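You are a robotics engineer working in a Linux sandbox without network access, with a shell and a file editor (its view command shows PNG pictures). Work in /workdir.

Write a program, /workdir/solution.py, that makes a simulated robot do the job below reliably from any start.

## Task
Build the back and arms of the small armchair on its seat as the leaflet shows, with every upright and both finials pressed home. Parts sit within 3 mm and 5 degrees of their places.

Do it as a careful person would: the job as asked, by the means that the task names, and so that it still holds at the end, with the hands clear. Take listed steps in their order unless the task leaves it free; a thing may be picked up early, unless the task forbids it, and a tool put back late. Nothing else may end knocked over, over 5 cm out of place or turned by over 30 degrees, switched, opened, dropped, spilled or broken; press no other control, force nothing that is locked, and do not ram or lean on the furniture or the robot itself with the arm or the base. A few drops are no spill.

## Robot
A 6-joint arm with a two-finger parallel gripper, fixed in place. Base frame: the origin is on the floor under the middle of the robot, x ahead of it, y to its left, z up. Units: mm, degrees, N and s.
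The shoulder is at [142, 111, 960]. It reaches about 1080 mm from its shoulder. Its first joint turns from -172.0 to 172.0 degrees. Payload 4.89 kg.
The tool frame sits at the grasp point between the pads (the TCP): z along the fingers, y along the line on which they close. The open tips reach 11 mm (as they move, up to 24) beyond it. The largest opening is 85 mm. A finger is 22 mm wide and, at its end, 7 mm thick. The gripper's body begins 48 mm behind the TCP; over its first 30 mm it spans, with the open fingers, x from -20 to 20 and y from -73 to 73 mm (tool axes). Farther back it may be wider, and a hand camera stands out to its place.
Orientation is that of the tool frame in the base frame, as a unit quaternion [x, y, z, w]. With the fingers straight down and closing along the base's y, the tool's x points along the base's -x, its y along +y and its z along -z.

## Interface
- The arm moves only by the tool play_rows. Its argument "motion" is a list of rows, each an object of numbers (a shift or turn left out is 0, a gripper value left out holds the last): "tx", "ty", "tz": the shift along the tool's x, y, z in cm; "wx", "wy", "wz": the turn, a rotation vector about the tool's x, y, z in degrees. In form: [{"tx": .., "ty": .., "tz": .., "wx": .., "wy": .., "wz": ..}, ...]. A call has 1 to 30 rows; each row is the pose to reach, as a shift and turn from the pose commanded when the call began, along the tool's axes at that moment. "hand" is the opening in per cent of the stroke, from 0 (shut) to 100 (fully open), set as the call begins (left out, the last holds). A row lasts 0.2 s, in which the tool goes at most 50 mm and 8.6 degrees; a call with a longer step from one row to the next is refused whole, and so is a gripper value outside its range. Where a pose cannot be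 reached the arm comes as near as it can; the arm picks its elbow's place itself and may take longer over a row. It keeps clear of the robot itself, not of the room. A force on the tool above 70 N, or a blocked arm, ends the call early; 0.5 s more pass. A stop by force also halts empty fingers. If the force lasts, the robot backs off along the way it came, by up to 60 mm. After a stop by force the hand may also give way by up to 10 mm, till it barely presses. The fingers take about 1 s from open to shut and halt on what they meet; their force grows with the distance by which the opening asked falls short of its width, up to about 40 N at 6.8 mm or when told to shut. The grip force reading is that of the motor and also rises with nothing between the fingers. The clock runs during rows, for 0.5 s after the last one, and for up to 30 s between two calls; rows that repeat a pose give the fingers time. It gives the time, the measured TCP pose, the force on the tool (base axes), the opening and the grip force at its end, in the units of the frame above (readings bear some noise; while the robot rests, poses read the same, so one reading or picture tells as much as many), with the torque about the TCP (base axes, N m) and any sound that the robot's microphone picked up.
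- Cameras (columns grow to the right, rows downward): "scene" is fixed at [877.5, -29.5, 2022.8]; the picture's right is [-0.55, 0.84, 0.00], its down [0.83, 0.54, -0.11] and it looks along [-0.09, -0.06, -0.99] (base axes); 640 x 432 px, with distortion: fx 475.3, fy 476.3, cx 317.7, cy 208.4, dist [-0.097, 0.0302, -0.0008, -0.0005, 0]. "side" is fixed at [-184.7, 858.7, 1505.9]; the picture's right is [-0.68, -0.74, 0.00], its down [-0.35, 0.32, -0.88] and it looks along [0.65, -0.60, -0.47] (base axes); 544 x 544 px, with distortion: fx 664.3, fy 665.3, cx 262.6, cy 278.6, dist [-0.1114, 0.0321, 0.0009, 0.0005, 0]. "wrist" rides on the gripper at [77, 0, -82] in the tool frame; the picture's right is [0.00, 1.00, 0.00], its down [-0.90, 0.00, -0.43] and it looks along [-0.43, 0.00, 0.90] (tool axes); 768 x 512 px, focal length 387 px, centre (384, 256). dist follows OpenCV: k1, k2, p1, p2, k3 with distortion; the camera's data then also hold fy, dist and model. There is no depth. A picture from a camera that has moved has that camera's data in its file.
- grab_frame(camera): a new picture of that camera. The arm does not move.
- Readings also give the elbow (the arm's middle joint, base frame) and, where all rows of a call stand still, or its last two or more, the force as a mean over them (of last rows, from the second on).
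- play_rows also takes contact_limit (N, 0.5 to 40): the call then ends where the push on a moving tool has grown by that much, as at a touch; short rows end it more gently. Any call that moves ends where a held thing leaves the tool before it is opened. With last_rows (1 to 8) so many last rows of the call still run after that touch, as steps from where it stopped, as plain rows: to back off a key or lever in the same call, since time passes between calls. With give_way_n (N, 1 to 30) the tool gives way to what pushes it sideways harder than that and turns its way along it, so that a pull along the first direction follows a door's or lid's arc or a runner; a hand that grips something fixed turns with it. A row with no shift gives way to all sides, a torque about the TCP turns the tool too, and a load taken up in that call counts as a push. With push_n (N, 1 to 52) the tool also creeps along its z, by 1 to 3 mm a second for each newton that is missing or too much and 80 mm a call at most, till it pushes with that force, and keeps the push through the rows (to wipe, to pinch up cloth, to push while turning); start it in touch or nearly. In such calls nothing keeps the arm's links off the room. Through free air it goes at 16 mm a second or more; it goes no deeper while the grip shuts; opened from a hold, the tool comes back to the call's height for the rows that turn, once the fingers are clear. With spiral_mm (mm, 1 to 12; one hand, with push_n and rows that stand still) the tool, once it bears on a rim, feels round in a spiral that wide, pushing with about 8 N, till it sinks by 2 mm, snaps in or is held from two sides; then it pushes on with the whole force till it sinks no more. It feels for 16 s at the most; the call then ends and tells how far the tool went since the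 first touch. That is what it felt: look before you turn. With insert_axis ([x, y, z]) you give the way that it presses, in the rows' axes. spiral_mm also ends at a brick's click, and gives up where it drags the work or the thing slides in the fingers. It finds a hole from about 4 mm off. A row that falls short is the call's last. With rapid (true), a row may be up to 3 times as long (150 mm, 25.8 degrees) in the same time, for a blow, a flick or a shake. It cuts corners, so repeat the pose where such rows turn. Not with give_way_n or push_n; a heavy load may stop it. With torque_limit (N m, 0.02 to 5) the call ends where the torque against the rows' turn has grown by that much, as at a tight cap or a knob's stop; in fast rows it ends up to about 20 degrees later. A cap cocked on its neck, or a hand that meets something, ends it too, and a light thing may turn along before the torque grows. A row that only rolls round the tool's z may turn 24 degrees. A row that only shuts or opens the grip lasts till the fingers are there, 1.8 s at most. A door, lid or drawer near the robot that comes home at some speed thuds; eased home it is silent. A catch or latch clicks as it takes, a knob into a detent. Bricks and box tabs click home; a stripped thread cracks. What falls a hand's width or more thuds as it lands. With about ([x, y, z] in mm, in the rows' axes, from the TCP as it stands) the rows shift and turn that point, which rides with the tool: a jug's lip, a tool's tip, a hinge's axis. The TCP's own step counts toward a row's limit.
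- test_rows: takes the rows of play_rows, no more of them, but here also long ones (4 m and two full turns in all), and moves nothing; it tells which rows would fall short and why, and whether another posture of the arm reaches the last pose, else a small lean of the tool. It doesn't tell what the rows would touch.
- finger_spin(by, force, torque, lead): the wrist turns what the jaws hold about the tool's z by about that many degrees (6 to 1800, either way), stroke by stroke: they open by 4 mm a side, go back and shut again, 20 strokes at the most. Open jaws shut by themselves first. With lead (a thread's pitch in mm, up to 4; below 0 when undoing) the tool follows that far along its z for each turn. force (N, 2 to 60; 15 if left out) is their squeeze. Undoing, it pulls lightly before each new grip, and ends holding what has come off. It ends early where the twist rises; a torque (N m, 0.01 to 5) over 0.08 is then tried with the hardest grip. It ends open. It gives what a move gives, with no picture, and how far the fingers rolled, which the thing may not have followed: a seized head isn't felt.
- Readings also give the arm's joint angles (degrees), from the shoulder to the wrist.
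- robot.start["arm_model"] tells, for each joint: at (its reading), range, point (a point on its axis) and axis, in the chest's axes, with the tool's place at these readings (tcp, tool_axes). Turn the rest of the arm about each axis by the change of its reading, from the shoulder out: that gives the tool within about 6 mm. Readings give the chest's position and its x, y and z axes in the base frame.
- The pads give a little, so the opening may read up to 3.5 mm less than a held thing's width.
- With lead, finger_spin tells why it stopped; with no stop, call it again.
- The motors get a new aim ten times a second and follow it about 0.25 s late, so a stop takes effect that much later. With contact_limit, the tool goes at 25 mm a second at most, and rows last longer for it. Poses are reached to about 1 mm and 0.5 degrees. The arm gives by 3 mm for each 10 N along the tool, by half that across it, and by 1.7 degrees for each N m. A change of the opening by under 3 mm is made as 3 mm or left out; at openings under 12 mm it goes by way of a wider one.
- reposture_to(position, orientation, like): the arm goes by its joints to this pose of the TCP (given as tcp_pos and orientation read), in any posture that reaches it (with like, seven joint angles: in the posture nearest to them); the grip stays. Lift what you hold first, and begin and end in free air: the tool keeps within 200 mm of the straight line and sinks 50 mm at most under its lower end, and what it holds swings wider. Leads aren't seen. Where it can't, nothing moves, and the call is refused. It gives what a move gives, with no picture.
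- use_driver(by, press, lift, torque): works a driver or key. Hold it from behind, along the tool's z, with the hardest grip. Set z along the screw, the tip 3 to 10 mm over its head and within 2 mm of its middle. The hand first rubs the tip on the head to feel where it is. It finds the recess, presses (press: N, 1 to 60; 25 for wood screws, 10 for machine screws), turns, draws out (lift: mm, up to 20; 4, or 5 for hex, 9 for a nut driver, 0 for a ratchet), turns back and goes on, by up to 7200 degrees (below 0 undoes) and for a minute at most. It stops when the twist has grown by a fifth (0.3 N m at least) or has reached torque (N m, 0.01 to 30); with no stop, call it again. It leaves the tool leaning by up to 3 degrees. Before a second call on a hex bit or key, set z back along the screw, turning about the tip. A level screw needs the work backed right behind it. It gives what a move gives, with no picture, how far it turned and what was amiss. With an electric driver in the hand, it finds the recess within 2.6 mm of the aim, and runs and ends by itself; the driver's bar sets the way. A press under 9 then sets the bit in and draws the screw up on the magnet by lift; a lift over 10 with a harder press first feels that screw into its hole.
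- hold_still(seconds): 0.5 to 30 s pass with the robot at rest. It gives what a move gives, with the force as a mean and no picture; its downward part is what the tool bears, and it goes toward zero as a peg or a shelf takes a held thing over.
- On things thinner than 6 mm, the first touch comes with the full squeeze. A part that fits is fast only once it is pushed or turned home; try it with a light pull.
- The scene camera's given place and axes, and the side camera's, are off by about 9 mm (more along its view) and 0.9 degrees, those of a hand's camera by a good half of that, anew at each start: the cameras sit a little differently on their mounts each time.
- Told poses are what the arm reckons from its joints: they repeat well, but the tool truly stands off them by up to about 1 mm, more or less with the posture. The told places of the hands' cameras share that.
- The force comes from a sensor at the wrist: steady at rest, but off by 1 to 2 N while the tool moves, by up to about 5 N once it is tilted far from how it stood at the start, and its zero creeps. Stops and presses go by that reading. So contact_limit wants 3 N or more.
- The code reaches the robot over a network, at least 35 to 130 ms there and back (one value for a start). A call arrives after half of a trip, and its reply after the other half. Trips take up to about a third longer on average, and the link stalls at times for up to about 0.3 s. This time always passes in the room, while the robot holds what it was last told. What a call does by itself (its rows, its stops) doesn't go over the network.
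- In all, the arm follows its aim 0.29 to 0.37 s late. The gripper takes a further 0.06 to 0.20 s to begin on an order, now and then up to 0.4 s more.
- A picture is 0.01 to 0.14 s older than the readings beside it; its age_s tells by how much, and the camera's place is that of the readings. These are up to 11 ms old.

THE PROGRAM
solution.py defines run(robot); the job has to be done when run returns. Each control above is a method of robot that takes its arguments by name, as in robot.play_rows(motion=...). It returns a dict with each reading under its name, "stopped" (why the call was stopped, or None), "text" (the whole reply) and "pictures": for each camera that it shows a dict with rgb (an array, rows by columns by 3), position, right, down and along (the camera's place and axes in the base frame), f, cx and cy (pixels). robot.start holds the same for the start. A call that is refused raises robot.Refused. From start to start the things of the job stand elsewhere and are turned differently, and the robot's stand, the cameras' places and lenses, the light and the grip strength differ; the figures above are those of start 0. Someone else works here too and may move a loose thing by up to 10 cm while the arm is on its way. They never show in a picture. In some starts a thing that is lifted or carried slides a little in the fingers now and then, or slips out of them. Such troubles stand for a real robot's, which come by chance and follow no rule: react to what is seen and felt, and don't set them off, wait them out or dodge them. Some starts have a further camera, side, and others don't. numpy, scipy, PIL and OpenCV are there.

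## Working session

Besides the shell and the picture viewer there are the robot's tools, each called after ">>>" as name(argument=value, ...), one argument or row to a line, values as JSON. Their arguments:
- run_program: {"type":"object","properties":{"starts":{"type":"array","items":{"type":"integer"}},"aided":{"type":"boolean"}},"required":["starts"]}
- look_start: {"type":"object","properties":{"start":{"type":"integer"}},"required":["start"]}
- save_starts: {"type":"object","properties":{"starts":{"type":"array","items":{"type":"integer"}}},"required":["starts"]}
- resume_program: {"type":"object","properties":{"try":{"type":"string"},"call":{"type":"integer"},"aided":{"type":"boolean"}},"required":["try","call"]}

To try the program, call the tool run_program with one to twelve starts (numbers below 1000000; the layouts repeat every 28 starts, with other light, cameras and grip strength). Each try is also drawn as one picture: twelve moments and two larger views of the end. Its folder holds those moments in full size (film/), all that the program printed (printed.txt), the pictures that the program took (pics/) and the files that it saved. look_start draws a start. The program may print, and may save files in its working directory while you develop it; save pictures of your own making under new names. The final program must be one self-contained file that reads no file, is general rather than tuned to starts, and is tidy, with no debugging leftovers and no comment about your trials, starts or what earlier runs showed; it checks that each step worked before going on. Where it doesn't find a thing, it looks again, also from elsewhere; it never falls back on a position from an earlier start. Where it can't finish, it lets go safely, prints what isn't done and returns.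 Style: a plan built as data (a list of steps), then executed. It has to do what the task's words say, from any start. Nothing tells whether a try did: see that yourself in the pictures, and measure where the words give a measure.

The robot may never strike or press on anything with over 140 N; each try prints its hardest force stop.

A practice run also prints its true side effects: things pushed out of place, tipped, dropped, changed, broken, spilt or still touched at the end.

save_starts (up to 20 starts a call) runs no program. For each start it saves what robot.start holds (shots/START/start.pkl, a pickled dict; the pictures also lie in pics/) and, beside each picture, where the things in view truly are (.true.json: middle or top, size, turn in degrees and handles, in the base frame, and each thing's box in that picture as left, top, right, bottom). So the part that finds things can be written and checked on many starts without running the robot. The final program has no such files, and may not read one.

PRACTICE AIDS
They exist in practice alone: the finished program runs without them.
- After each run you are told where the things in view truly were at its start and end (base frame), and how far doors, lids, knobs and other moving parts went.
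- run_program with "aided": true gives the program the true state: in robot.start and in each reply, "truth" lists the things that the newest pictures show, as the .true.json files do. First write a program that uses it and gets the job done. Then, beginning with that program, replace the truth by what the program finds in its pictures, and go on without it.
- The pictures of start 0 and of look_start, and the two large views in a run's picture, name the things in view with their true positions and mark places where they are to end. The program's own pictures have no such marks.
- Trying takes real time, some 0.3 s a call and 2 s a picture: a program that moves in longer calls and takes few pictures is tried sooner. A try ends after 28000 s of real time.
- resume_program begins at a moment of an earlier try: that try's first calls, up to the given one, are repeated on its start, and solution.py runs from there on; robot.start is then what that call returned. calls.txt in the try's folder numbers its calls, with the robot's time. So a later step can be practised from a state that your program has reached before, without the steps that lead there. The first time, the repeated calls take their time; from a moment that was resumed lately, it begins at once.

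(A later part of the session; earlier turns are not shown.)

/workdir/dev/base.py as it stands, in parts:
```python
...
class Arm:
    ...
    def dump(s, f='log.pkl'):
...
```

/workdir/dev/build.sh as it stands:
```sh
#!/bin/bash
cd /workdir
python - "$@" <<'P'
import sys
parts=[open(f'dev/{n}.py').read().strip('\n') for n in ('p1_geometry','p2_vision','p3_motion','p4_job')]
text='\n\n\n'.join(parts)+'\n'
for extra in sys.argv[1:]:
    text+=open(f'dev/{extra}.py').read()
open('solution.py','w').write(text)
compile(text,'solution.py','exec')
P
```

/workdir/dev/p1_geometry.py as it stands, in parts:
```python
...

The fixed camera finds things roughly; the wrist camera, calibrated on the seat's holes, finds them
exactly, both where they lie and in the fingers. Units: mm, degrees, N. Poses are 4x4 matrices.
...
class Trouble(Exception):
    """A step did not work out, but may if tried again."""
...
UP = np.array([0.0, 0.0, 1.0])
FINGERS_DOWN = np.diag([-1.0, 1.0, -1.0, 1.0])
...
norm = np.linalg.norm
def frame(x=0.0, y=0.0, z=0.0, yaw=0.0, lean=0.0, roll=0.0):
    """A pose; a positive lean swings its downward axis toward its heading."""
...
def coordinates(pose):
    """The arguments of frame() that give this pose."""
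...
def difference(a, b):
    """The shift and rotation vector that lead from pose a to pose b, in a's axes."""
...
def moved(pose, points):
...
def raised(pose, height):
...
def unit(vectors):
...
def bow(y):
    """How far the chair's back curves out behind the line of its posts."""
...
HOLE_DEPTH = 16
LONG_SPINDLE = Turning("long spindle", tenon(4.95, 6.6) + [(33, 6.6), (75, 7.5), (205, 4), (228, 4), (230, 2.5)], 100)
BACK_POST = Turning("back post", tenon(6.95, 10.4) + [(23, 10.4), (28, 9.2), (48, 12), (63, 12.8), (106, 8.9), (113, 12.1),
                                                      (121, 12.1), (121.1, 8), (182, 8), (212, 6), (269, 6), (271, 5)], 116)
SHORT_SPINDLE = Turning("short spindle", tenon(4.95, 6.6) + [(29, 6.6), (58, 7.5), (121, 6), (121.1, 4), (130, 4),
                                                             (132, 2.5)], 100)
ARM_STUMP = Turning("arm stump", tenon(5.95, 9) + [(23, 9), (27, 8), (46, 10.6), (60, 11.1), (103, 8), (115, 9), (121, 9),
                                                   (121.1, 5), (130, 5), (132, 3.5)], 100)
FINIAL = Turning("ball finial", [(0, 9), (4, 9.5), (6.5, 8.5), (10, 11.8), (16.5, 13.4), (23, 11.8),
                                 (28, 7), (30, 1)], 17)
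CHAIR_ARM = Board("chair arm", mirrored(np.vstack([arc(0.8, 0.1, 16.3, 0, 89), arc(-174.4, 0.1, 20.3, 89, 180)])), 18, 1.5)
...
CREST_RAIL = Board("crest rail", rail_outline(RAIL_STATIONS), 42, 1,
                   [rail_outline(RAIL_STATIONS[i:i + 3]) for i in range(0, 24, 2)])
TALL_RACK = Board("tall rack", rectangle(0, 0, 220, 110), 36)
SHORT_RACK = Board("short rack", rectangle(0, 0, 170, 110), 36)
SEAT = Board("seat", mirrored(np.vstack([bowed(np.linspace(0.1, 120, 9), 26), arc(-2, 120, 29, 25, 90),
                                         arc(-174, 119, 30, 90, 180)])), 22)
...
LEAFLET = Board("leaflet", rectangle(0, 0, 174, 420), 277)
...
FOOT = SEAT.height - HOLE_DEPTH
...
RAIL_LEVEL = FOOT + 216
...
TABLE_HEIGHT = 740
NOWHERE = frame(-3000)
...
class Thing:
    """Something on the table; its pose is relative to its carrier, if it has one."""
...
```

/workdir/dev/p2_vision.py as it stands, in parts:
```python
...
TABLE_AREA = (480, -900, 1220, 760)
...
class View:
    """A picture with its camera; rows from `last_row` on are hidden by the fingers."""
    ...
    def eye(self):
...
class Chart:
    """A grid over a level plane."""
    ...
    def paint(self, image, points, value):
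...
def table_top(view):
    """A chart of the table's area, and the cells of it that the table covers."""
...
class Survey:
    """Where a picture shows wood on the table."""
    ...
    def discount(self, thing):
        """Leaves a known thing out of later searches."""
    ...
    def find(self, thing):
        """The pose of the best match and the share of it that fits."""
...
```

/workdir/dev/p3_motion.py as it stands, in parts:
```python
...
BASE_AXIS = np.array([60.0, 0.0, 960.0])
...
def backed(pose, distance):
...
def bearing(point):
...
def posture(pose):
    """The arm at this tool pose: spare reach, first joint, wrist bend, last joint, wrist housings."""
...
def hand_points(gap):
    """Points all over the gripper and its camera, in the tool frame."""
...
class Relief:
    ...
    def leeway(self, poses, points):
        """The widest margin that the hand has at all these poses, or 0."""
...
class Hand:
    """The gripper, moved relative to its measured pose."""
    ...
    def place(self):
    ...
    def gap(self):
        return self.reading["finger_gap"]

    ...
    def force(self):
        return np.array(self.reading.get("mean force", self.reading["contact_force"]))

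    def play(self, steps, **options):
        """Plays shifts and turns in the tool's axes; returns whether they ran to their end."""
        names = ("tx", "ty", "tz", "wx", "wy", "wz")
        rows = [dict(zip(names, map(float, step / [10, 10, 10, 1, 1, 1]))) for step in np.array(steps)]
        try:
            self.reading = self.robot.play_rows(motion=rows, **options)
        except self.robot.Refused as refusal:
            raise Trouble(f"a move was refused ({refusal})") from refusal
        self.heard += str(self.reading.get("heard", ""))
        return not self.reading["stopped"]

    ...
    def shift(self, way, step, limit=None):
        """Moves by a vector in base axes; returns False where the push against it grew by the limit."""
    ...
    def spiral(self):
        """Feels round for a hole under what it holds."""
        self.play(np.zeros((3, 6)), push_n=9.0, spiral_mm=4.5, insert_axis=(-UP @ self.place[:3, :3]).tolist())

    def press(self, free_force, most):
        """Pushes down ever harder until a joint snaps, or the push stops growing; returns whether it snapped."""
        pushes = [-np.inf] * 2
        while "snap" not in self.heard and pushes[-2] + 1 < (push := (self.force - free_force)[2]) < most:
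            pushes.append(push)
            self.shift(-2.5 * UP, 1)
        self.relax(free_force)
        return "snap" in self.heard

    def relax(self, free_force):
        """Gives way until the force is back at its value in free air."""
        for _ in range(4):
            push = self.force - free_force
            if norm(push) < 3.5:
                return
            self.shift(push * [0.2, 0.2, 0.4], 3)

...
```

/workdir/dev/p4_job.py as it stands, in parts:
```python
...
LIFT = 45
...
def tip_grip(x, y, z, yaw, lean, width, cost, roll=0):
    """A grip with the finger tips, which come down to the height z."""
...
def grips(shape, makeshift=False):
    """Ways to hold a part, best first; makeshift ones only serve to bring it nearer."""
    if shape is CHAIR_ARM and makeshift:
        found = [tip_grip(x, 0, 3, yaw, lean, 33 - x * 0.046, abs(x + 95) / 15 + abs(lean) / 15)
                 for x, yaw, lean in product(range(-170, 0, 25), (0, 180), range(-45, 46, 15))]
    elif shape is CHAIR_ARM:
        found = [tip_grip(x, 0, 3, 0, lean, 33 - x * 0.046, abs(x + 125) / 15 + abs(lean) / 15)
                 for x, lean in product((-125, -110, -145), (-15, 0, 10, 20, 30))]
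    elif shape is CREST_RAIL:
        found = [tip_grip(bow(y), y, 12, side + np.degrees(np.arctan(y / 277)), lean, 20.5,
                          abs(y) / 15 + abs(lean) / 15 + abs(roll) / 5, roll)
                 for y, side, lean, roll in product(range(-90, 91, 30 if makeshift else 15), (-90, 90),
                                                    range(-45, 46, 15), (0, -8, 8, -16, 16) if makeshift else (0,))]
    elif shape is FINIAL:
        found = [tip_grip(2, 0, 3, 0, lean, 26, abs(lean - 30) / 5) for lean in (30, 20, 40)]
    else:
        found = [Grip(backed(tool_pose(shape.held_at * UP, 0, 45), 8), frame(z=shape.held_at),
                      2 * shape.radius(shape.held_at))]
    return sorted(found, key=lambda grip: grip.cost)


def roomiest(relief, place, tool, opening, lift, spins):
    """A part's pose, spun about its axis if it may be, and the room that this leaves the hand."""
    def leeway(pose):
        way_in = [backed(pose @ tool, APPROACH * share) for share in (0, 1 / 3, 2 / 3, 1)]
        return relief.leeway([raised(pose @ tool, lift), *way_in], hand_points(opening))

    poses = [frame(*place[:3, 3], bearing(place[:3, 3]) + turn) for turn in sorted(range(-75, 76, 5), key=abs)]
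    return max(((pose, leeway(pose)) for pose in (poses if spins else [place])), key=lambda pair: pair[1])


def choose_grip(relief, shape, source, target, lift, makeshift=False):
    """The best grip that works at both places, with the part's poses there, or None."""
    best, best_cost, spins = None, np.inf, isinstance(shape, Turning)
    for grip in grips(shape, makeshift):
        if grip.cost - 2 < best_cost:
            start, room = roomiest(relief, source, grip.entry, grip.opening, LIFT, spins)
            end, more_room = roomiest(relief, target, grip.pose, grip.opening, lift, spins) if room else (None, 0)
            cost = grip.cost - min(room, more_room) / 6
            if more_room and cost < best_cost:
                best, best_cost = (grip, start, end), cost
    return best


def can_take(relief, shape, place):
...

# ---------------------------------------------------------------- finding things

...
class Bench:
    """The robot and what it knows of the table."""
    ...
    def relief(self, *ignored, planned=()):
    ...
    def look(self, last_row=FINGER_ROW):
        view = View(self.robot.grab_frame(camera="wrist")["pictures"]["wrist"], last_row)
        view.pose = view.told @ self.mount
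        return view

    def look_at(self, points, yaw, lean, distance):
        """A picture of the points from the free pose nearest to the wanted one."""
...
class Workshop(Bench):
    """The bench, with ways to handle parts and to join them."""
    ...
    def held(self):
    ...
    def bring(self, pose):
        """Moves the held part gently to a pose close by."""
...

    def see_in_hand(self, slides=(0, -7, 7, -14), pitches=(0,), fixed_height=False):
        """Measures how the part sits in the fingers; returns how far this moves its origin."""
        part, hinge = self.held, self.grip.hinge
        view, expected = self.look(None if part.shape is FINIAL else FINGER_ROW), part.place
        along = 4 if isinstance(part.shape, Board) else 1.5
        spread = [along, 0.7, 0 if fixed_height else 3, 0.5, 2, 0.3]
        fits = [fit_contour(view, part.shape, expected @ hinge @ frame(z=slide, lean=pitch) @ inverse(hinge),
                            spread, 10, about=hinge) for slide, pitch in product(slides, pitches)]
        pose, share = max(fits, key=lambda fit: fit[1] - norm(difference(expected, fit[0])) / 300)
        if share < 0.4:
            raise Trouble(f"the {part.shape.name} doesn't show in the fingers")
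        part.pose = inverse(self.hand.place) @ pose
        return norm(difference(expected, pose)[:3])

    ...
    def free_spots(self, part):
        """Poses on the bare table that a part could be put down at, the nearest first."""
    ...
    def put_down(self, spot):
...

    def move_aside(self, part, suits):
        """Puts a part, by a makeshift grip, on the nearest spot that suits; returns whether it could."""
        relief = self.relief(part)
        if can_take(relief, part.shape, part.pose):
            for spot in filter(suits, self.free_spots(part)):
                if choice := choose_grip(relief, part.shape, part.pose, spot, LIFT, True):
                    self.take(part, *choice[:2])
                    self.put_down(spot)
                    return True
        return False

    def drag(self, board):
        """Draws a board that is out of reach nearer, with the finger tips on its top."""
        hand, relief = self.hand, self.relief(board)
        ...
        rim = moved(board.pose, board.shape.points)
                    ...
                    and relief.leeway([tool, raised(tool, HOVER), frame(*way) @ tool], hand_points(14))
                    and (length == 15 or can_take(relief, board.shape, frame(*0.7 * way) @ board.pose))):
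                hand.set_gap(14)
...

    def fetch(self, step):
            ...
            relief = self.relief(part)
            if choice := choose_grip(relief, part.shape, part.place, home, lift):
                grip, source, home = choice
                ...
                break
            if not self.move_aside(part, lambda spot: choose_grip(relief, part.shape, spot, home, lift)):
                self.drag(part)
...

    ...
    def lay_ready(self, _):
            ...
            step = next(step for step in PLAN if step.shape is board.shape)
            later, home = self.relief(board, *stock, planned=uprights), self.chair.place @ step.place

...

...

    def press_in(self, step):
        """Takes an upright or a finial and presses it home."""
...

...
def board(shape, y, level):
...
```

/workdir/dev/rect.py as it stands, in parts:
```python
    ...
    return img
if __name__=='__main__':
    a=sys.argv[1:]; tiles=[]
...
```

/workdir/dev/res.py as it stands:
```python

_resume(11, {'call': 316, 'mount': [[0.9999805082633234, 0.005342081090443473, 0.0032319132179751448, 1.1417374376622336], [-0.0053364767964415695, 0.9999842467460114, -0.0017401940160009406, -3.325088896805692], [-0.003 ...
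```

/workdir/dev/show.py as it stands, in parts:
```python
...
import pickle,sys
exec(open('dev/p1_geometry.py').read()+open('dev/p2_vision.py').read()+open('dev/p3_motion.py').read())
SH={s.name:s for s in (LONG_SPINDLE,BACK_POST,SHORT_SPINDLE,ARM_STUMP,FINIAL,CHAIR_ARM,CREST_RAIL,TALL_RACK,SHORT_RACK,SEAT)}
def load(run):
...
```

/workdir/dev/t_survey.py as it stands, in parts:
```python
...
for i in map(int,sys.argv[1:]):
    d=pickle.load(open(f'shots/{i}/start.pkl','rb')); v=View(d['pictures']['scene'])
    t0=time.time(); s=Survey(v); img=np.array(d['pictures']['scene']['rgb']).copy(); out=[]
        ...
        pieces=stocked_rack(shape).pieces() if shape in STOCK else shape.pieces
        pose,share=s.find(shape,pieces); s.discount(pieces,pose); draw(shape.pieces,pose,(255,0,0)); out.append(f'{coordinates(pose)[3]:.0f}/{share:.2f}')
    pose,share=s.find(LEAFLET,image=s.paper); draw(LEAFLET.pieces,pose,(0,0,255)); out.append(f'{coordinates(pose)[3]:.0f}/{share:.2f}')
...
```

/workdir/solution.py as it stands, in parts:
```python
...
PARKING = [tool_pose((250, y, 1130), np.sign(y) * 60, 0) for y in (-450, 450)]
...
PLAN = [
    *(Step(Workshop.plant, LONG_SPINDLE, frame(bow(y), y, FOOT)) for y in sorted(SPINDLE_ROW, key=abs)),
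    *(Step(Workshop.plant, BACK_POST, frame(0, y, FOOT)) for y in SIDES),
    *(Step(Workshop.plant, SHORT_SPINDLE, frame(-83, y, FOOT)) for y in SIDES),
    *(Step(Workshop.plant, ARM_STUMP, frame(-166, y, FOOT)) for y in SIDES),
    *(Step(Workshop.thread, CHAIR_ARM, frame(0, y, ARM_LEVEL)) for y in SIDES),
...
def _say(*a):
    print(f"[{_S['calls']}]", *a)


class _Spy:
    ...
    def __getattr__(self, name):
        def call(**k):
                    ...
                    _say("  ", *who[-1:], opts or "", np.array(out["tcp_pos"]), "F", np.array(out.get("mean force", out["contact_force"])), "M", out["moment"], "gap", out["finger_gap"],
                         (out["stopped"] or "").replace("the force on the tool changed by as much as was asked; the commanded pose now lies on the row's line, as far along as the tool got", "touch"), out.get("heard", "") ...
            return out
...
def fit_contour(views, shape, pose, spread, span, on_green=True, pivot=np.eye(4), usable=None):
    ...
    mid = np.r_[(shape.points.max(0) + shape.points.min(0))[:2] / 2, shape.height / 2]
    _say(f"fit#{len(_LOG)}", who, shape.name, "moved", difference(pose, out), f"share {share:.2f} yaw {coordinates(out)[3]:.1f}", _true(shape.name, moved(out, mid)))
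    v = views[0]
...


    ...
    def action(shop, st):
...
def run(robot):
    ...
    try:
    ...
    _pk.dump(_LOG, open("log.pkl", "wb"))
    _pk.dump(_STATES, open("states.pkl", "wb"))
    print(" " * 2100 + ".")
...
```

```bash
cd /workdir; python - <<'P'
s=open('dev/p3_motion.py').read()
a=s.index('    def press(self'); b=s.index('    def relax(self')
s=s[:a]+'''    def press(self, free_force, most):
        """Pushes down ever harder until a joint snaps or the fingers slide; returns whether it snapped."""
        pushes = [0, 0]
        for _ in range(14):
            pushes.append((self.force - free_force)[2])
            if "snap" in self.heard or pushes[-1] > most or 10 < pushes[-1] < pushes[-3] + 1:
                break
            self.shift(-2.5 * UP, 1)
        self.relax(free_force)
        return "snap" in self.heard

'''+s[b:]
open('dev/p3_motion.py','w').write(s)
P
cat > dev/tail.py <<'P'


# ================================================================ development only
import pickle as _pk, time as _tm, traceback as _tb, inspect as _ins
np.set_printoptions(suppress=True, linewidth=220, precision=1)
_LOG, _S = [], {"truth": None, "n": 0, "calls": 0, "pics": 0, "time": 0}


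def _say(*a):
    print(f"[{_S['calls']}]", *a)


def _callers():
    import sys
    f, out = sys._getframe(2), []
    while f and len(out) < 9:
        if not f.f_code.co_name.startswith("<"):
            out.append(f.f_code.co_name)
        f = f.f_back
    return out


class _Spy:
    def __init__(self, robot):
        self.r, self.start = robot, robot.start
        self.Refused = robot.Refused

    def __getattr__(self, name):
        def call(**k):
            out = getattr(self.r, name)(**k)
            _S["calls"] += 1
            _S["time"] = out.get("time", _S["time"])
            if out.get("truth") is not None:
                _S["truth"] = out["truth"]
            if name == "play_rows":
                opts = {a: round(b, 1) if isinstance(b, float) else b for a, b in k.items() if a not in ("motion", "insert_axis")}
                who = _callers()
                if set(who) & {"shift", "set_gap", "spiral"} or out["stopped"] or out.get("heard") or "reach" in out["text"]:
                    _say("  ", "<".join(who[1:4]), opts or "", np.array(out["tcp_pos"]), "F", np.array(out.get("mean force", out["contact_force"])), "gap", out["finger_gap"], out["finger_force"],
                         (out["stopped"] or "").replace("the force on the tool changed by as much as was asked; the commanded pose now lies on the row's line, as far along as the tool got", "touch"), out.get("heard", ""), out["text"][:250] if "reach" in out["text"] or "spiral" in who else "")
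            return out
        return call


def _things():
    t = _S["truth"]
    return t["things"] if isinstance(t, dict) else t or []


def _true(name, near):
    t = [x for x in _things() if name in x["name"]]
    if not t:
        return ""
    x = min(t, key=lambda x: norm(np.array(x["centre"]) - near))
    return f"true-fit {np.array(x['centre']) - near} yaw {x.get('yaw')} tilt {x.get('tilt')}"


_fit = fit_contour
_pending = []


def _mid(shape):
    return np.r_[(shape.points.max(0) + shape.points.min(0))[:2] / 2, shape.height / 2]


def _record(who, view, shape, pose, out, share):
    _say(f"fit#{len(_LOG)}", who, shape.name, "moved", difference(pose, out), f"share {share:.2f} yaw {coordinates(out)[3]:.1f}", _true(shape.name, moved(out, _mid(shape))))
    _LOG.append(dict(who=who, shape=shape.name, pose=pose, out=out, share=share, told=view.told, cam=view.pose, f=view.focus, c=view.centre, size=view.size, truth=_S["truth"],
                     tool=_S["shop"].hand.place, jpg=cv2.imencode(".jpg", view.rgb.astype(np.uint8)[..., ::-1], [1, 95])[1]))


def fit_contour(view, shape, pose, *a, **k):
    out, share = _fit(view, shape, pose, *a, **k)
    who = _callers()[0]
    if who in ("locate", "see_in_hand"):
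        _pending.append((view, shape, out, share))
    else:
        _record(who, view, shape, pose, out, share)
    return out, share


def _wrap(cls, name, thing_of):
    inner = getattr(cls, name)

    def outer(self, *a, **k):
        thing = thing_of(self, *a)
        before = thing.place
        _pending.clear()
        try:
            return inner(self, *a, **k)
        finally:
            own = [p for p in _pending if p[1] is thing.shape]
            if own:
                own = [p for p in own if p[0] is own[-1][0]]
                view, shape, out, share = min(own, key=lambda p: (round(norm(p[2] - thing.place), 1) > 0, -p[3]))
                _record(name + " " + " ".join(f"{p[3]:.2f}" for p in own), view, shape, before, out, share)
    setattr(cls, name, outer)


_wrap(Bench, "locate", lambda s, t, *a: t)
_wrap(Workshop, "see_in_hand", lambda s, *a: s.held)
_cal = calibrate


def calibrate(views, seat):
    m, s, e = _cal(views, seat)
    _say("calibrated", difference(np.eye(4), m).round(2).tolist(), coordinates(s).round(2).tolist(), round(e, 2))
    return m, s, e


_find = Survey.find


def _find2(self, thing, *a, **k):
    pose, share = _find(self, thing, *a, **k)
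    _say("find", thing.shape.name, coordinates(pose), f"{share:.2f}", _true(thing.shape.name, moved(pose, _mid(thing.shape))))
    return pose, share


Survey.find = _find2
_init = Workshop.__init__


def _init2(self, robot):
    _init(self, robot)
    _S["shop"] = self


Workshop.__init__ = _init2
_tinit = Trouble.__init__


def _tinit2(self, *a):
    _tinit(self, *a)
    _say("TROUBLE", *a, "in", "<".join(_callers()[:4]))


Trouble.__init__ = _tinit2
_run = run
_SHAPES = {s.name: s for s in (LONG_SPINDLE, BACK_POST, SHORT_SPINDLE, ARM_STUMP, FINIAL, CHAIR_ARM, CREST_RAIL, TALL_RACK, SHORT_RACK, SEAT, LEAFLET)}
_STATES = {}


def _dump(t):
    return (t.shape.name, t.pose.tolist(), [_dump(x) for x in t.load])


def _undump(d, carrier=None):
    t = Thing(_SHAPES[d[0]], np.eye(4))
    t.put(np.array(d[1]), carrier)
    for x in d[2]:
        _undump(x, t)
    return t


def _state(s):
    chart, top = s.table_top
    return dict(call=_S["calls"], mount=s.mount.tolist(), table=float(s.table), err=s.scene_error.tolist(), chair=_dump(s.chair), racks=[_dump(r) for r in s.racks],
                leaflet=_dump(s.leaflet), loose=[_dump(b) for b in s.loose], hull=cv2.convexHull(chart.points[top > 0][:, :2].astype(np.float32))[:, 0].tolist())


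def _restore(s, d):
    _S["calls"] = d["call"]
    s.mount, s.table, s.scene_error = np.array(d["mount"]), d["table"], np.array(d["err"])
    s.chair, s.leaflet = _undump(d["chair"]), _undump(d["leaflet"])
    s.racks, s.loose = [_undump(x) for x in d["racks"]], [_undump(x) for x in d["loose"]]
    chart = Chart(TABLE_AREA, 4.0, TABLE_HEIGHT)
    s.table_top = chart, np.zeros(chart.shape, np.float32)
    chart.paint(s.table_top[1], np.array(d["hull"]), 1)


_carry = Workshop.carry_out
_FROM, _UNTIL, _STATE = 0, 99, None


def _carry2(self, step):
    k = PLAN.index(step)
    if k < _FROM or k > _UNTIL:
        return
    if k == _FROM and _STATE:
        _restore(self, _STATE)
    if k:
        _STATES[k] = _state(self)
    _say(f"=== step {k} {step.name} t={_S['time']:.0f}")
    return _carry(self, step)


Workshop.carry_out = _carry2


def run(robot):
    t = _tm.time()
    try:
        _run(_Spy(robot))
    except Exception:
        print(_tb.format_exc())
    _pk.dump(_LOG, open("log.pkl", "wb"))
    _pk.dump(_STATES, open("states.pkl", "wb"))
    print(" " * 2100 + ".")
    print("calls", _S["calls"], "real", round(_tm.time() - t), "cpu", round(_tm.process_time()))
P
cat > dev/resume.sh <<'P'
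#!/bin/bash
# resume.sh RUN STEP [UNTIL] [extras]
cd /workdir
python - $1 $2 ${3:-99} <<'Q'
import sys,glob,pickle
f=glob.glob(f'runs/{sys.argv[1]}/states.pkl')[0]; k=int(sys.argv[2]); d=pickle.load(open(f,'rb'))[k]
open('dev/res.py','w').write(f'\n_FROM, _UNTIL, _STATE = {k}, {sys.argv[3]}, {d!r}\n'); print(f, 'call', d['call'])
Q
shift; shift; shift
dev/build.sh tail res "$@"
P
cat > dev/mock.py <<'P'
"""planning only, on the saved starts with true places"""
import pickle,json,time,sys,os
for n in ('p1_geometry','p2_vision','p3_motion','p4_job'): exec(open(f'dev/{n}.py').read())
np.set_printoptions(suppress=True,linewidth=200,precision=0)
def world(i):
    d=pickle.load(open(f'shots/{i}/start.pkl','rb'))
    T=[]
    for cam in ('scene','side','wrist'):
        f=f'shots/{i}/pics/000_{cam}.true.json'
        if os.path.exists(f):
            for x in json.load(open(f))['things']:
                if not any(y['centre']==x['centre'] for y in T): T.append(x)
    class R: start=d; Refused=KeyError
    s=Workshop(R); v=View(d['pictures']['scene']); s.table_top=table_top(v); sv=Survey(v,*s.table_top)
    by=lambda n:[x for x in T if x['name']==n]
    s.chair.pose,share=sv.find(s.chair); s.leaflet.pose,_=sv.find(s.leaflet)
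    if share<0.55 or len(by('back post'))<2 or len(by('arm stump'))<2 or len(by('chair arm'))<2 or not by('curved crest rail'): return None
    for rack,n,off in ((s.racks[0],'back post',84),(s.racks[1],'arm stump',56)):
        c=np.mean([x['centre'] for x in by(n)],0); rack.pose=frame(c[0],c[1],740,by(n)[0]['yaw']+90)@frame(-off)
    sv.discount(s.chair); sv.discount(s.racks[0]); p,sh=sv.find(s.racks[1])
    if sh>0.8:
        s.scene_error=frame(*(s.racks[1].pose-p)[:2,3]); s.chair.pose=s.scene_error@s.chair.pose; s.leaflet.pose=s.scene_error@s.leaflet.pose; s.table_top[0].shift(s.scene_error)
    s.loose=[Thing(CHAIR_ARM,frame(*x['centre'][:2],740,x['yaw']+90)@frame(89.3)) for x in by('chair arm')]
    x=by('curved crest rail')[0]; s.loose.append(Thing(CREST_RAIL,frame(*x['centre'][:2],740,x['yaw']+90)@frame(-8)))
    return s
OUT=[]
def setpose(h,p,gap=None):
    h.reading=dict(tcp_pos=p[:3,3],orientation=Rotation.from_matrix(p[:3,:3]).as_quat(),finger_gap=h.gap if gap is None else gap,contact_force=[0,0,0])
    return True
Hand.glide=lambda h,g,step=0,**k:setpose(h,g)
def _shift(h,way,step,limit=None):
    setpose(h,frame(*way)@h.place); return not(limit and way[2]<0)
Hand.shift=_shift
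Hand.press=lambda *a:True
Hand.set_gap=lambda h,g:setpose(h,h.place,g or h.width)
Bench.look=lambda *a:None
def _locate(s,t):
    c=moved(t.pose,t.shape.centre); s.look_at(moved(t.pose,np.vstack(t.shape.pieces)),bearing(c),25,330)
Bench.locate=_locate
fit_contour=lambda v,sh,p,*a,**k:(p,1)
_take=Workshop.take
def take(s,part,g,pose):
    s.hand.width=g.width; co=coordinates(g.pose@FINGERS_DOWN); sh=part.shape
    r=roomiest(s.relief(part),pose,g.entry,g.opening,LIFT,False)[1]
    OUT.append(str(r)+(f'({co[0] if sh is CHAIR_ARM else co[1]:.0f},{co[3]:.0f},{co[4]:.0f},{g.roll})' if isinstance(sh,Board) else f'({co[4]:.0f})' if sh is FINIAL else ''))
    _take(s,part,g,pose)
Workshop.take=take
def enter(s,step,home):
    OUT[-1]+='/'+str(roomiest(s.relief(),home,s.grip.pose,s.grip.opening,20,False)[1])
    if step.place[2,3]==FOOT and not s.relief().leeway([raised(home@frame(-18),HOLE_DEPTH)@s.grip.pose],hand_points(round(s.grip.width))): OUT[-1]+='T!'
    s.bring(home)
Workshop.enter=enter
Workshop.feel_down=lambda s,level,limit=0:s.hand.shift((level-s.held.place[2,3])*UP,1)
_drag=Workshop.drag
def drag(s,b):
    p=b.pose; _drag(s,b); OUT.append(f'DRAG{norm(b.pose-p):.0f}')
Workshop.drag=drag
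_put=Workshop.put_down
def put(s,spot): OUT[-1]+=f'->{moved(spot,s.held.shape.centre)[:2]}'; _put(s,spot)
Workshop.put_down=put
if __name__=='__main__':
  for i in map(int,sys.argv[1:]):
    s=world(i)
    if s is None: print(i,'hidden'); continue
    t=time.time(); setpose(s.hand,PARKING[0]); OUT.clear(); worst=0
    for step in PLAN[1:]:
        t1=time.time()
        try: step.action(s,step)
        except Trouble as e:
            OUT.append(f'<{step.name}: {e}>')
            if s.hand.load: s.held.put(step.place,s.chair)
            setpose(s.hand,PARKING[0])
        worst=max(worst,time.time()-t1)
    print(i,s.chair.pose[:2,3],*OUT,f't={time.time()-t:.0f}/{worst:.0f}',flush=True)
P
(python dev/mock.py 0 1 2 4 5 6 7 8 9 10 11 12 > /tmp/m1.txt 2>&1 &  python dev/mock.py 13 14 15 16 17 19 22 23 24 25 26 27 > /tmp/m2.txt 2>&1; wait); cat /tmp/m1.txt /tmp/m2.txt
```

```text
0 [899. -45.] 12/12 12/9 12/6 12/6 12/6 12/9 12/12 12/12 12/12 12/12 12/12 12(-125,0,-0,0)/12 DRAG90 12(-125,0,-0,0)/12 12(-106,-108,-45,0)/3 12(30)/9 12(30)/9 t=15/4
1 [797. -53.] 12/12 12/9 12/6 12/9 12/6 12/12 12/12 12/12 12/12 12/12 12/12 9(-125,0,-0,0)/12 12(-127,0,20,0)/12 12(0,-90,-0,0)/9 12(30)/9 12(30)/9 t=12/1
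2 [842.   5.] 12/12 12/12 12/3 12/9 12/6 12/9 12/12 12/12 12/12 12/12 12/12 12(-125,0,-0,0)/12 12(-125,0,-0,0)/12 12(-1,-90,15,0)/9 12(30)/12 12(30)/12 t=12/1
4 [848. -52.] 12(59,-78,15,-8)->[960. -80.] 12/12 12/9 12/6 12/9 12/6 12/12 12/12 12/12 12/12 12/12 12/12 12(-125,0,-0,0)/12 12(-125,0,-0,0)/12 6(-99,-108,-30,0)/6 12(30)/12 12(30)/12 t=15/5
5 [801.  51.] 12/12 12/12 12/6 12/12 12/9 12/12 12/12 12/12 12/12 12/12 12/12 12(-125,0,-0,0)/12 12(-125,0,-0,0)/12 12(0,90,-0,0)/9 12(30)/9 12(30)/9 t=11/1
6 [ 796. -103.] 12(-86,180,30,0)->[ 640. -640.] 12/12 12/9 12/6 12/6 12/12 12/12 12/12 12/12 12/12 12/12 12/12 12(-125,0,-0,0)/12 12(-125,0,-0,0)/12 12(0,-90,-0,0)/9 12(30)/12 12(30)/12 t=16/5
7 [896. -47.] 12/12 12/9 12/6 12/9 12/6 12/12 12/12 12/12 12/12 12/12 12/12 12(-125,0,-0,0)/12 12(-125,0,-0,0)/12 12(-99,-108,-30,0)/6 12(30)/12 12(30)/12 t=13/2
8 [ 794. -102.] 12/12 12/9 12/3 12/6 12/6 12/9 12/12 12/12 12/12 12/12 12/12 12(-125,0,-0,0)/12 12(-125,0,-0,0)/12 12(0,-90,-0,0)/9 12(30)/9 12(30)/9 t=13/1
9 [798.  -3.] 12/12 12/12 12/6 12/12 12/9 12/12 12/12 12/12 12/12 12/12 12/12 12(-125,0,-0,0)/12 12(-125,0,-0,0)/12 12(0,-90,-0,0)/9 12(30)/9 12(30)/9 t=11/1
10 [ 797. -153.] 12/12 12/9 12/6 12/6 12/12 12/9 12/12 12/12 12/12 12/12 12/12 12(-125,0,-0,0)/12 12(-125,0,-0,0)/12 12(0,90,-0,0)/9 9(30)/9 12(30)/9 t=11/1
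Traceback (most recent call last):
  File "/workdir/dev/mock.py", line 68, in <module>
    try: step.action(s,step)
         ~~~~~~~~~~~^^^^^^^^
  File "<string>", line 413, in press_in
  File "<string>", line 340, in fetch
  File "/workdir/dev/mock.py", line 38, in _locate
    c=moved(t.pose,t.shape.centre); s.look_at(moved(t.pose,np.vstack(t.shape.pieces)),bearing(c),25,330)
                                    ~~~~~~~~~^^^^^^^^^^^^^^^^^^^^^^^^^^^^^^^^^^^^^^^^^^^^^^^^^^^^^^^^^^^
  File "<string>", line 127, in look_at
  File "<string>", line 110, in relief
  File "<string>", line 84, in __init__
  File "<string>", line 231, in place
ValueError: matmul: Input operand 1 does not have enough dimensions (has 0, gufunc core with signature (n?,k),(k,m?)->(n?,m?) requires 1)
13 [845.  45.] 12/12 12/9 12/6 12/9 12/9 12/12 12/12 12/12 12/12 12/12 12/12 6(-111,0,-15,0)/12 12(-125,0,-0,0)/12 12(0,90,-0,0)/9 12(30)/9 12(30)/9 t=11/1
14 [ 798. -101.] 12/12 12/9 12/12 12/6 12/12 12/9 12/12 12/12 12/12 12/12 12/12 3(-125,0,-0,0)/12 12(-125,0,-0,0)/12 12(0,-90,-0,0)/9 12(30)/9 12(30)/9 t=12/1
15 [853. -12.] 12/12 12/9 12/9 12/6 12/9 12/9 12/12 12/12 12/12 12/12 12/12 12(-125,0,-0,0)/12 6(-125,0,-0,0)/12 12(0,-90,-0,0)/9 12(30)/9 12(30)/9 t=12/1
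16 [ 898. -150.] 12(-10,90,30,0)->[760. 320.] 12/12 12/9 12/6 12/6 12/6 12/9 12/12 12/12 12/12 12/12 12/12 DRAG90 12(-125,0,-0,0)/12 12(-120,0,10,0)/12 12(59,-78,15,0)/12 12(30)/9 12(30)/9 t=37/24
17 [ 850. -100.] 12/12 12/9 12/6 12/9 12/12 12/12 12/12 12/12 12/12 12/12 12/12 12(-125,0,-0,0)/12 12(-120,0,10,0)/12 12(0,-90,-0,0)/9 12(30)/9 12(30)/9 t=12/1
19 [845.  -3.] 12/12 12/9 12/6 12/9 12/9 12/12 12/12 12/12 12/12 12/12 12/12 3(-105,0,10,0)/12 12(-127,0,20,0)/12 12(0,90,-0,0)/9 12(30)/9 12(30)/9 t=11/1
22 [ 897. -100.] 12(-86,0,-30,0)->[ 680. -520.] 12(-106,72,45,0)->[960. 240.] 12/12 12/9 12/6 12/9 12/6 12/12 12/12 12/12 12/12 12/12 12/12 12(-125,0,-0,0)/12 3(-105,0,10,0)/12 12(106,-72,45,0)/3 12(30)/12 12(30)/12 t=38/28
23 [746. -50.] 12/12 12/9 12/6 12/12 12/6 12/12 12/12 12/12 12/12 12/12 12/12 12(-125,0,-0,0)/12 12(-125,0,-0,0)/12 12(0,-90,-0,0)/9 12(30)/12 12(30)/12 t=13/1
24 [ 751. -150.] 12/12 12/6 12/6 12/9 12/9 12/12 12/12 12/12 12/12 12/12 12/12 12(-125,0,-0,0)/12 12(-126,0,-15,0)/12 12(0,-90,-0,0)/9 12(30)/9 12(30)/9 t=13/1
25 [805.  46.] 12/12 12/9 12/6 12/6 12/9 12/9 12/12 12/12 12/12 12/12 12/12 12(-125,0,-0,0)/12 12(-125,0,-0,0)/12 12(0,-90,-0,0)/9 12(30)/12 12(30)/12 t=11/1
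26 [850. -99.] 12(-70,180,-0,0)->[ 720. -600.] 12/12 12/9 12/3 12/9 12/6 12/12 12/12 12/12 12/12 12/12 12/12 12(-125,0,-0,0)/12 12(-125,0,-0,0)/12 12(0,-90,-0,0)/9 12(30)/9 12(30)/9 t=13/2
27 [799.  57.] 12/12 12/12 12/3 12/9 12/6 12/12 12/12 12/12 12/12 12/12 12/12 9(-125,0,-0,0)/12 12(-125,0,-0,0)/12 12(0,-90,-0,0)/9 12(30)/9 12(30)/9 t=10/1
```

```bash
cd /workdir; cat > /tmp/t1.py <<'P'
import sys; sys.argv=sys.argv[:1]; __name__='x'
exec(open('dev/mock.py').read())
for x,y in ((900,-50),(900,-100),(900,-150),(900,0),(900,50),(850,-50),(850,50)):
    home=frame(x,y,740)@frame(z=RAIL_LEVEL); print(x,y)
    for gy in (0,15,30,45,60,75,90):
        best=[]
        for sg,side,lean in product((1,-1),(-90,90),range(-60,61,5)):
            g=tip_grip(bow(gy),sg*gy,12,side+np.degrees(np.arctan(sg*gy/277)),lean,20.5,0)
            p=[posture(q) for q in (raised(home,63)@g.pose,home@g.pose,backed(home@g.pose,40))]
            if all(22<a[2]<158 and abs(a[3])<164 for a in p): best.append((round(min(a[0] for a in p)),sg*gy,side,lean))
        best.sort(reverse=True); print('   ',best[:2],[b for b in best if abs(b[3])<=30][:1],[b for b in best if abs(b[3])<=15][:1])
P
python /tmp/t1.py; grep -n "gap 20\|gap 3[0-9]" runs/013_start5/printed.txt | head -30 | cut -c1-200
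```

```text
900 -50
    [(9, 0, 90, -60), (9, 0, 90, -60)] [(-3, 0, 90, -30)] [(-9, 0, 90, -15)]
    [(20, 15, 90, -60), (20, 15, -90, 60)] [(3, 15, 90, -30)] [(-5, 15, 90, -15)]
    [(31, 30, 90, -60), (31, 30, -90, 60)] [(10, 30, 90, -30)] [(-1, 30, 90, -15)]
    [(43, 45, 90, -60), (43, 45, -90, 60)] [(17, 45, 90, -30)] [(3, 45, 90, -15)]
    [(54, 60, 90, -60), (54, 60, -90, 60)] [(25, 60, 90, -30)] [(8, 60, 90, -15)]
    [(65, 75, 90, -60), (65, 75, -90, 60)] [(32, 75, 90, -30)] [(13, 75, 90, -15)]
    [(77, 90, 90, -60), (77, 90, -90, 60)] [(40, 90, 90, -30)] [(19, 90, 90, -15)]
900 -100
    [(20, 0, 90, -60), (20, 0, 90, -60)] [(1, 0, 90, -30)] [(-9, 0, 90, -15)]
    [(32, 15, 90, -60), (32, 15, -90, 60)] [(8, 15, 90, -30)] [(-5, 15, 90, -15)]
    [(44, 30, 90, -60), (44, 30, -90, 60)] [(16, 30, 90, -30)] [(0, 30, 90, -15)]
    [(56, 45, 90, -60), (56, 45, -90, 60)] [(23, 45, 90, -30)] [(5, 45, 90, -15)]
    [(67, 60, 90, -60), (67, 60, -90, 60)] [(32, 60, 90, -30)] [(11, 60, 90, -15)]
    [(79, 75, 90, -60), (79, 75, -90, 60)] [(40, 75, 90, -30)] [(17, 75, 90, -15)]
    [(90, 90, 90, -60), (90, 90, -90, 60)] [(49, 90, 90, -30)] [(24, 90, 90, -15)]
900 -150
    [(29, 0, 90, -60), (29, 0, 90, -60)] [(2, 0, 90, -30)] [(-12, 0, 90, -15)]
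    [(40, 15, 90, -60), (40, 15, -90, 60)] [(10, 15, 90, -30)] [(-7, 15, 90, -15)]
    [(52, 30, 90, -60), (52, 30, -90, 60)] [(18, 30, 90, -30)] [(-1, 30, 90, -15)]
    [(64, 45, 90, -60), (64, 45, -90, 60)] [(27, 45, 90, -30)] [(5, 45, 90, -15)]
    [(76, 60, 90, -60), (76, 60, -90, 60)] [(36, 60, 90, -30)] [(11, 60, 90, -15)]
    [(88, 75, 90, -60), (88, 75, -90, 60)] [(45, 75, 90, -30)] [(18, 75, 90, -15)]
    [(100, 90, 90, -60), (100, 90, -90, 60)] [(54, 90, 90, -30)] [(25, 90, 90, -15)]
900 0
    [(-7, 0, 90, -50), (-7, 0, 90, -50)] [(-10, 0, 90, -25)] [(-11, 0, 90, -15)]
    [(4, 15, 90, -60), (4, 15, -90, 60)] [(-4, 15, 90, -30)] [(-9, 15, 90, -15)]
    [(15, 30, 90, -60), (15, 30, -90, 60)] [(2, 30, 90, -30)] [(-5, 30, 90, -15)]
    [(26, 45, 90, -60), (26, 45, -90, 60)] [(8, 45, 90, -30)] [(-2, 45, 90, -15)]
    [(38, 60, 90, -60), (38, 60, -90, 60)] [(15, 60, 90, -30)] [(2, 60, 90, -15)]
    [(48, 75, 90, -60), (48, 75, -90, 60)] [(22, 75, 90, -30)] [(7, 75, 90, -15)]
    [(59, 90, 90, -60), (59, 90, -90, 60)] [(29, 90, 90, -30)] [(12, 90, 90, -15)]
900 50
    [(-10, 0, 90, 40), (-10, 0, 90, 40)] [(-11, 0, 90, 30)] [(-12, 0, 90, 15)]
    [(-2, -15, 90, 50), (-2, -15, 90, 45)] [(-4, -15, 90, 30)] [(-9, -15, 90, 15)]
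    [(9, -30, 90, 55), (9, -30, 90, 50)] [(3, -30, 90, 30)] [(-4, -30, 90, 15)]
    [(21, -45, 90, 55), (21, -45, -90, -55)] [(10, -45, 90, 30)] [(0, -45, 90, 15)]
    [(33, -60, 90, 60), (33, -60, 90, 55)] [(18, -60, 90, 30)] [(5, -60, 90, 15)]
    [(47, -75, 90, 60), (47, -75, -90, -60)] [(26, -75, 90, 30)] [(10, -75, 90, 15)]
    [(60, -90, 90, 60), (60, -90, -90, -60)] [(34, -90, 90, 30)] [(16, -90, 90, 15)]
850 -50
    [(56, 0, 90, -60), (56, 0, 90, -60)] [(44, 0, 90, -30)] [(37, 0, 90, -15)]
    [(67, 15, 90, -60), (67, 15, -90, 60)] [(50, 15, 90, -30)] [(41, 15, 90, -15)]
    [(78, 30, 90, -60), (78, 30, -90, 60)] [(56, 30, 90, -30)] [(45, 30, 90, -15)]
    [(89, 45, 90, -60), (89, 45, -90, 60)] [(63, 45, 90, -30)] [(49, 45, 90, -15)]
    [(101, 60, 90, -60), (101, 60, -90, 60)] [(71, 60, 90, -30)] [(54, 60, 90, -15)]
    [(112, 75, 90, -60), (112, 75, -90, 60)] [(78, 75, 90, -30)] [(59, 75, 90, -15)]
    [(123, 90, 90, -60), (123, 90, -90, 60)] [(86, 90, 90, -30)] [(65, 90, 90, -15)]
850 50
    [(35, 0, 90, 40), (35, 0, 90, 40)] [(35, 0, 90, 30)] [(34, 0, 90, 15)]
    [(43, -15, 90, 50), (43, -15, 90, 45)] [(41, -15, 90, 30)] [(37, -15, 90, 15)]
    [(53, -30, 90, 55), (53, -30, 90, 50)] [(48, -30, 90, 30)] [(41, -30, 90, 15)]
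    [(64, -45, 90, 60), (64, -45, 90, 55)] [(55, -45, 90, 30)] [(46, -45, 90, 15)]
    [(76, -60, 90, 60), (76, -60, 90, 55)] [(63, -60, 90, 30)] [(50, -60, 90, 15)]
    [(89, -75, 90, 60), (89, -75, -90, -60)] [(71, -75, 90, 30)] [(56, -75, 90, 15)]
    [(102, -90, 90, 60), (102, -90, -90, -60)] [(79, -90, 90, 30)] [(61, -90, 90, 15)]
6:[325]    set_gap {'hand': 0.0} [ 686.8 -344.   764.1] F [-1.2 -0.7  0.1] M [0.16, -0.03, 0.03] gap 39.2   
7:[326]    shift {'contact_limit': 6} [ 686.8 -344.   808.7] F [-0.2 -0.5 -1.3] M [0.09, 0.0, 0.01] gap 39.2   
9:[334]    shift {'contact_limit': 9} [ 672.6  -69.5 1022.7] F [-0.5 -0.3 -0.7] M [0.05, -0.06, 0.02] gap 39.2   
10:[335]    shift {'contact_limit': 9} [673.  -69.4 997.7] F [-0.8 -0.6 -0.2] M [0.09, -0.08, 0.01] gap 39.2   
11:[336]    shift {'contact_limit': 9} [673.1 -69.7 972.7] F [-0.5 -0.7 -0.1] M [0.1, -0.04, 0.01] gap 39.2   
12:[337]    shift {'contact_limit': 9} [673.  -69.6 947.2] F [-0.4 -0.3 -0.7] M [0.06, -0.03, 0.01] gap 39.2   
13:[338]    shift {'contact_limit': 9} [672.7 -69.4 922.6] F [-0.6 -0.7 -0.4] M [0.12, -0.05, 0.01] gap 39.2   
14:[339]    shift {'contact_limit': 9} [672.9 -69.4 897.9] F [-0.7 -0.7 -0.5] M [0.11, -0.04, 0.02] gap 39.2   
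15:[340]    shift {'contact_limit': 9} [672.9 -69.8 890.9] F [-0.7 -0.1  0.7] M [-0.01, -0.16, -0.01] gap 39.2 stopped in row 7: touch  
16:[341]    press_home  [673.  -70.  890.8] F [-1.7  0.3  7.6] M [-0.01, -0.08, 0.0] gap 39.2   
17:[342]    press_home  [673.3 -70.1 890.6] F [-2.6  0.8 14.2] M [0.04, 0.05, 0.01] gap 39.2   
18:[343]    press_home  [673.2 -69.9 887.8] F [-1.6 -0.  13.7] M [0.07, 0.01, 0.03] gap 39.2   
19:[344]    press_home  [673.8 -69.7 885.1] F [-1.7 -0.2 15.3] M [0.14, 0.05, 0.05] gap 39.2   
20:[345]    press_home  [673.7 -69.8 882.3] F [-1.1 -0.7 15.5] M [0.12, 0.05, 0.04] gap 39.2   
21:[346]    press_home  [673.9 -69.8 879.5] F [-0.9 -0.6 15. ] M [0.11, 0.01, 0.03] gap 38.8   
22:[347]    press_home  [674.3 -69.6 876.4] F [-1.4 -0.5 15.4] M [0.1, 0.04, 0.04] gap 38.8   
23:[348]    press_home  [674.4 -69.8 873.7] F [-0.3 -0.4 15. ] M [0.12, 0.09, 0.02] gap 38.8   
24:[349]    press_home  [674.4 -69.5 870.6] F [-0.6 -0.3 14.7] M [0.11, 0.07, 0.04] gap 38.8   
25:[350]    press_home  [674.4 -69.5 866.9] F [-0.1 -0.3 14.7] M [0.11, -0.02, 0.0] gap 38.8   
26:[351]    press_home  [673.9 -69.9 864.7] F [ 1.  -0.5 15.3] M [0.14, 0.06, 0.02] gap 38.8   
27:[352]    press_home  [674.3 -69.6 861.3] F [ 0.  -0.9 14.6] M [0.13, 0.02, 0.04] gap 38.8   
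28:[353]    press_home  [673.3 -69.2 861.1] F [ 0.1 -1.   0.9] M [0.14, -0.18, 0.0] gap 38.5   
35:[364]    set_gap {'hand': 0.0} [ 691.1 -463.5  764. ] F [-0.4 -0.1  0.1] M [0.06, -0.06, 0.01] gap 39.2   
36:[365]    shift {'contact_limit': 6} [ 691.2 -464.3  808.3] F [-0.9 -0.3 -1.1] M [0.05, -0.13, -0.01] gap 39.2   
38:[376]    shift {'contact_limit': 9} [ 673.4  170.2 1022.3] F [-1.  -0.6 -0.3] M [0.1, -0.13, 0.01] gap 39.2   
39:[377]    shift {'contact_limit': 9} [673.5 170.3 997.6] F [-1.1 -0.7 -0.7] M [0.11, -0.09, 0.01] gap 39.2   
40:[378]    shift {'contact_limit': 9} [673.4 170.3 972.2] F [-0.5 -1.1 -0.6] M [0.16, -0.04, 0.02] gap 39.2   
41:[379]    shift {'contact_limit': 9} [673.3 170.6 947.3] F [-0.4 -0.2 -0.3] M [0.05, -0.03, 0.02] gap 39.2   
42:[380]    shift {'contact_limit': 9} [673.5 170.3 922.4] F [-0.1 -0.2 -0.6] M [0.03, 0.02, 0.02] gap 39.2   
43:[381]    shift {'contact_limit': 9} [673.6 170.3 896.8] F [-1.4 -0.5 -0.1] M [0.06, -0.09, 0.02] gap 39.2   
```

```bash
cd /workdir; python - <<'P'
s=open('dev/p4_job.py').read()
a=s.index('    elif shape is CREST_RAIL:'); b=s.index('    elif shape is FINIAL:')
s=s[:a]+'''    elif shape is CREST_RAIL:
        stations, rolls = (range(-90, 91, 30), (0, -8, 8, -16, 16)) if makeshift else (range(-60, 61, 15), (0,))
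        found = [tip_grip(bow(y), y, 12, side + np.degrees(np.arctan(y / 277)), lean, 20.5,
                          abs(y) / 12 + abs(lean) / 15 + abs(roll) / 5, roll)
                 for y, side, lean, roll in product(stations, (-90, 90), (-45, -30, -15, 0, 15, 30), rolls)]
'''+s[b:]
s=s.replace("for x, yaw, lean in product(range(-170, 0, 25), (0, 180), range(-45, 46, 15))]","for x, yaw, lean in product(range(-170, 0, 25), (0, 180), range(-45, 46, 15))]")
a=s.index('def choose_grip('); b=s.index('# ---------------------------------------------------------------- finding things')
s=s[:a]+'''def choose_grip(relief, options, source, target, lift, spins=False):
    """The best grip that works at both places, with the part's poses there, or None."""
    best, best_cost = None, np.inf
    for grip in options:
        if grip.cost - 2 < best_cost:
            start, room = roomiest(relief, source, grip.entry, grip.opening, LIFT, spins)
            end, more_room = roomiest(relief, target, grip.pose, grip.opening, lift, spins) if room else (None, 0)
            cost = grip.cost - min(room, more_room) / 6
            if more_room and cost < best_cost:
                best, best_cost = (grip, start, end), cost
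    return best


def usable(relief, options, place, lift=LIFT):
    """The grips that work at a place."""
    return [grip for grip in options if roomiest(relief, place, grip.entry, grip.opening, lift)[1]]


'''+s[b:]
s=s.replace("def roomiest(relief, place, tool, opening, lift, spins):","def roomiest(relief, place, tool, opening, lift, spins=False):")
a=s.index('    def move_aside('); b=s.index('    def drag(')
s=s[:a]+'''    def move_aside(self, part, proper, later):
        """Puts a part where one of the proper grips will work among the later relief; returns whether it could."""
        relief = self.relief(part)
        makeshift = usable(relief, grips(part.shape, True), part.pose)
        for spot in self.free_spots(part) if makeshift else ():
            farther = frame(*20 * unit((spot[:3, 3] - BASE_AXIS) * [1, 1, 0])) @ spot
            if usable(later, usable(later, proper, farther), spot):
                if choice := choose_grip(relief, makeshift, part.pose, spot, LIFT):
                    self.take(part, *choice[:2])
                    self.put_down(spot)
                    return True
        return False

'''+s[b:]
s=s.replace("(length == 15 or can_take(relief, board.shape, frame(*0.7 * way) @ board.pose))","(length == 15 or usable(relief, grips(board.shape, True), frame(*0.7 * way) @ board.pose))")
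s=s.replace("choose_grip(relief, part.shape, part.place, home, lift):","choose_grip(relief, grips(part.shape), part.place, home, lift, bool(part.carrier)):")
s=s.replace("self.move_aside(part, lambda spot: choose_grip(relief, part.shape, spot, home, lift)):","self.move_aside(part, usable(relief, grips(part.shape), home, lift), relief):")
a=s.index('            later, home = self.relief(board'); b=s.index('    def press_in(')
s=s[:a]+'''            later = self.relief(board, *stock, planned=uprights)
            proper = usable(later, grips(board.shape), self.chair.place @ step.place, step.depth + 10)
            if not usable(later, proper, board.pose):
                self.move_aside(board, proper, later)

'''+s[b:]
open('dev/p4_job.py','w').write(s)
s=open('dev/mock.py').read()
s=s.replace("if s.hand.load: s.held.put(step.place,s.chair)","if s.hand.load: s.held.put(step.place if step.shape else NOWHERE,s.chair)")
open('dev/mock.py','w').write(s)
P
(python dev/mock.py 0 4 6 7 11 > /tmp/m1.txt 2>&1 &  python dev/mock.py 12 16 22 26 > /tmp/m2.txt 2>&1; wait); cat /tmp/m1.txt /tmp/m2.txt
```

```text
0 [899. -45.] 12/12 12/9 12/6 12/6 12/6 12/9 12/12 12/12 12/12 12/12 12/12 12(-125,0,-0,0)/12 DRAG90 12(-125,0,-0,0)/12 12(0,-90,-0,0)->[800. 440.] 12(54,-81,30,0)/12 12(30)/9 12(30)/9 t=60/43
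Traceback (most recent call last):
  File "/workdir/dev/mock.py", line 68, in <module>
    try: step.action(s,step)
         ~~~~~~~~~~~^^^^^^^^
  File "<string>", line 421, in thread
  File "<string>", line 341, in fetch
ValueError: min() iterable argument is empty
12 [ 849. -101.] 12/12 12/9 12/3 12/6 12/6 12/9 12/12 12/12 12/12 12/12 12/12 3(-125,0,-0,0)/12 12(-125,0,-0,0)/12 12(1,-90,-15,0)/9 12(30)/12 12(30)/12 t=13/2
16 [ 898. -150.] 12(1,90,15,-16)->[800. 360.] 12/12 12/9 12/6 12/6 12/6 12/9 12/12 12/12 12/12 12/12 12/12 DRAG90 12(-125,0,-0,0)/12 12(-120,0,10,0)/12 12(25,-87,30,0)/12 12(30)/9 12(30)/9 t=30/17
22 [ 897. -100.] 12(-86,0,-30,0)->[ 680. -520.] 12/12 12/9 12/6 12/9 12/6 12/12 12/12 12/12 12/12 12/12 12/12 12(-125,0,-0,0)/12 3(-105,0,10,0)/12 12(0,90,-0,8)->[880. 280.] 12(25,-87,30,0)/12 12(30)/12 12(30)/12 t=43/26
26 [850. -99.] 12(-70,180,-0,0)->[ 720. -600.] 12/12 12/9 12/3 12/9 12/6 12/12 12/12 12/12 12/12 12/12 12/12 12(-125,0,-0,0)/12 12(-125,0,-0,0)/12 12(0,-90,-0,0)/9 12(30)/9 12(30)/9 t=12/3
```

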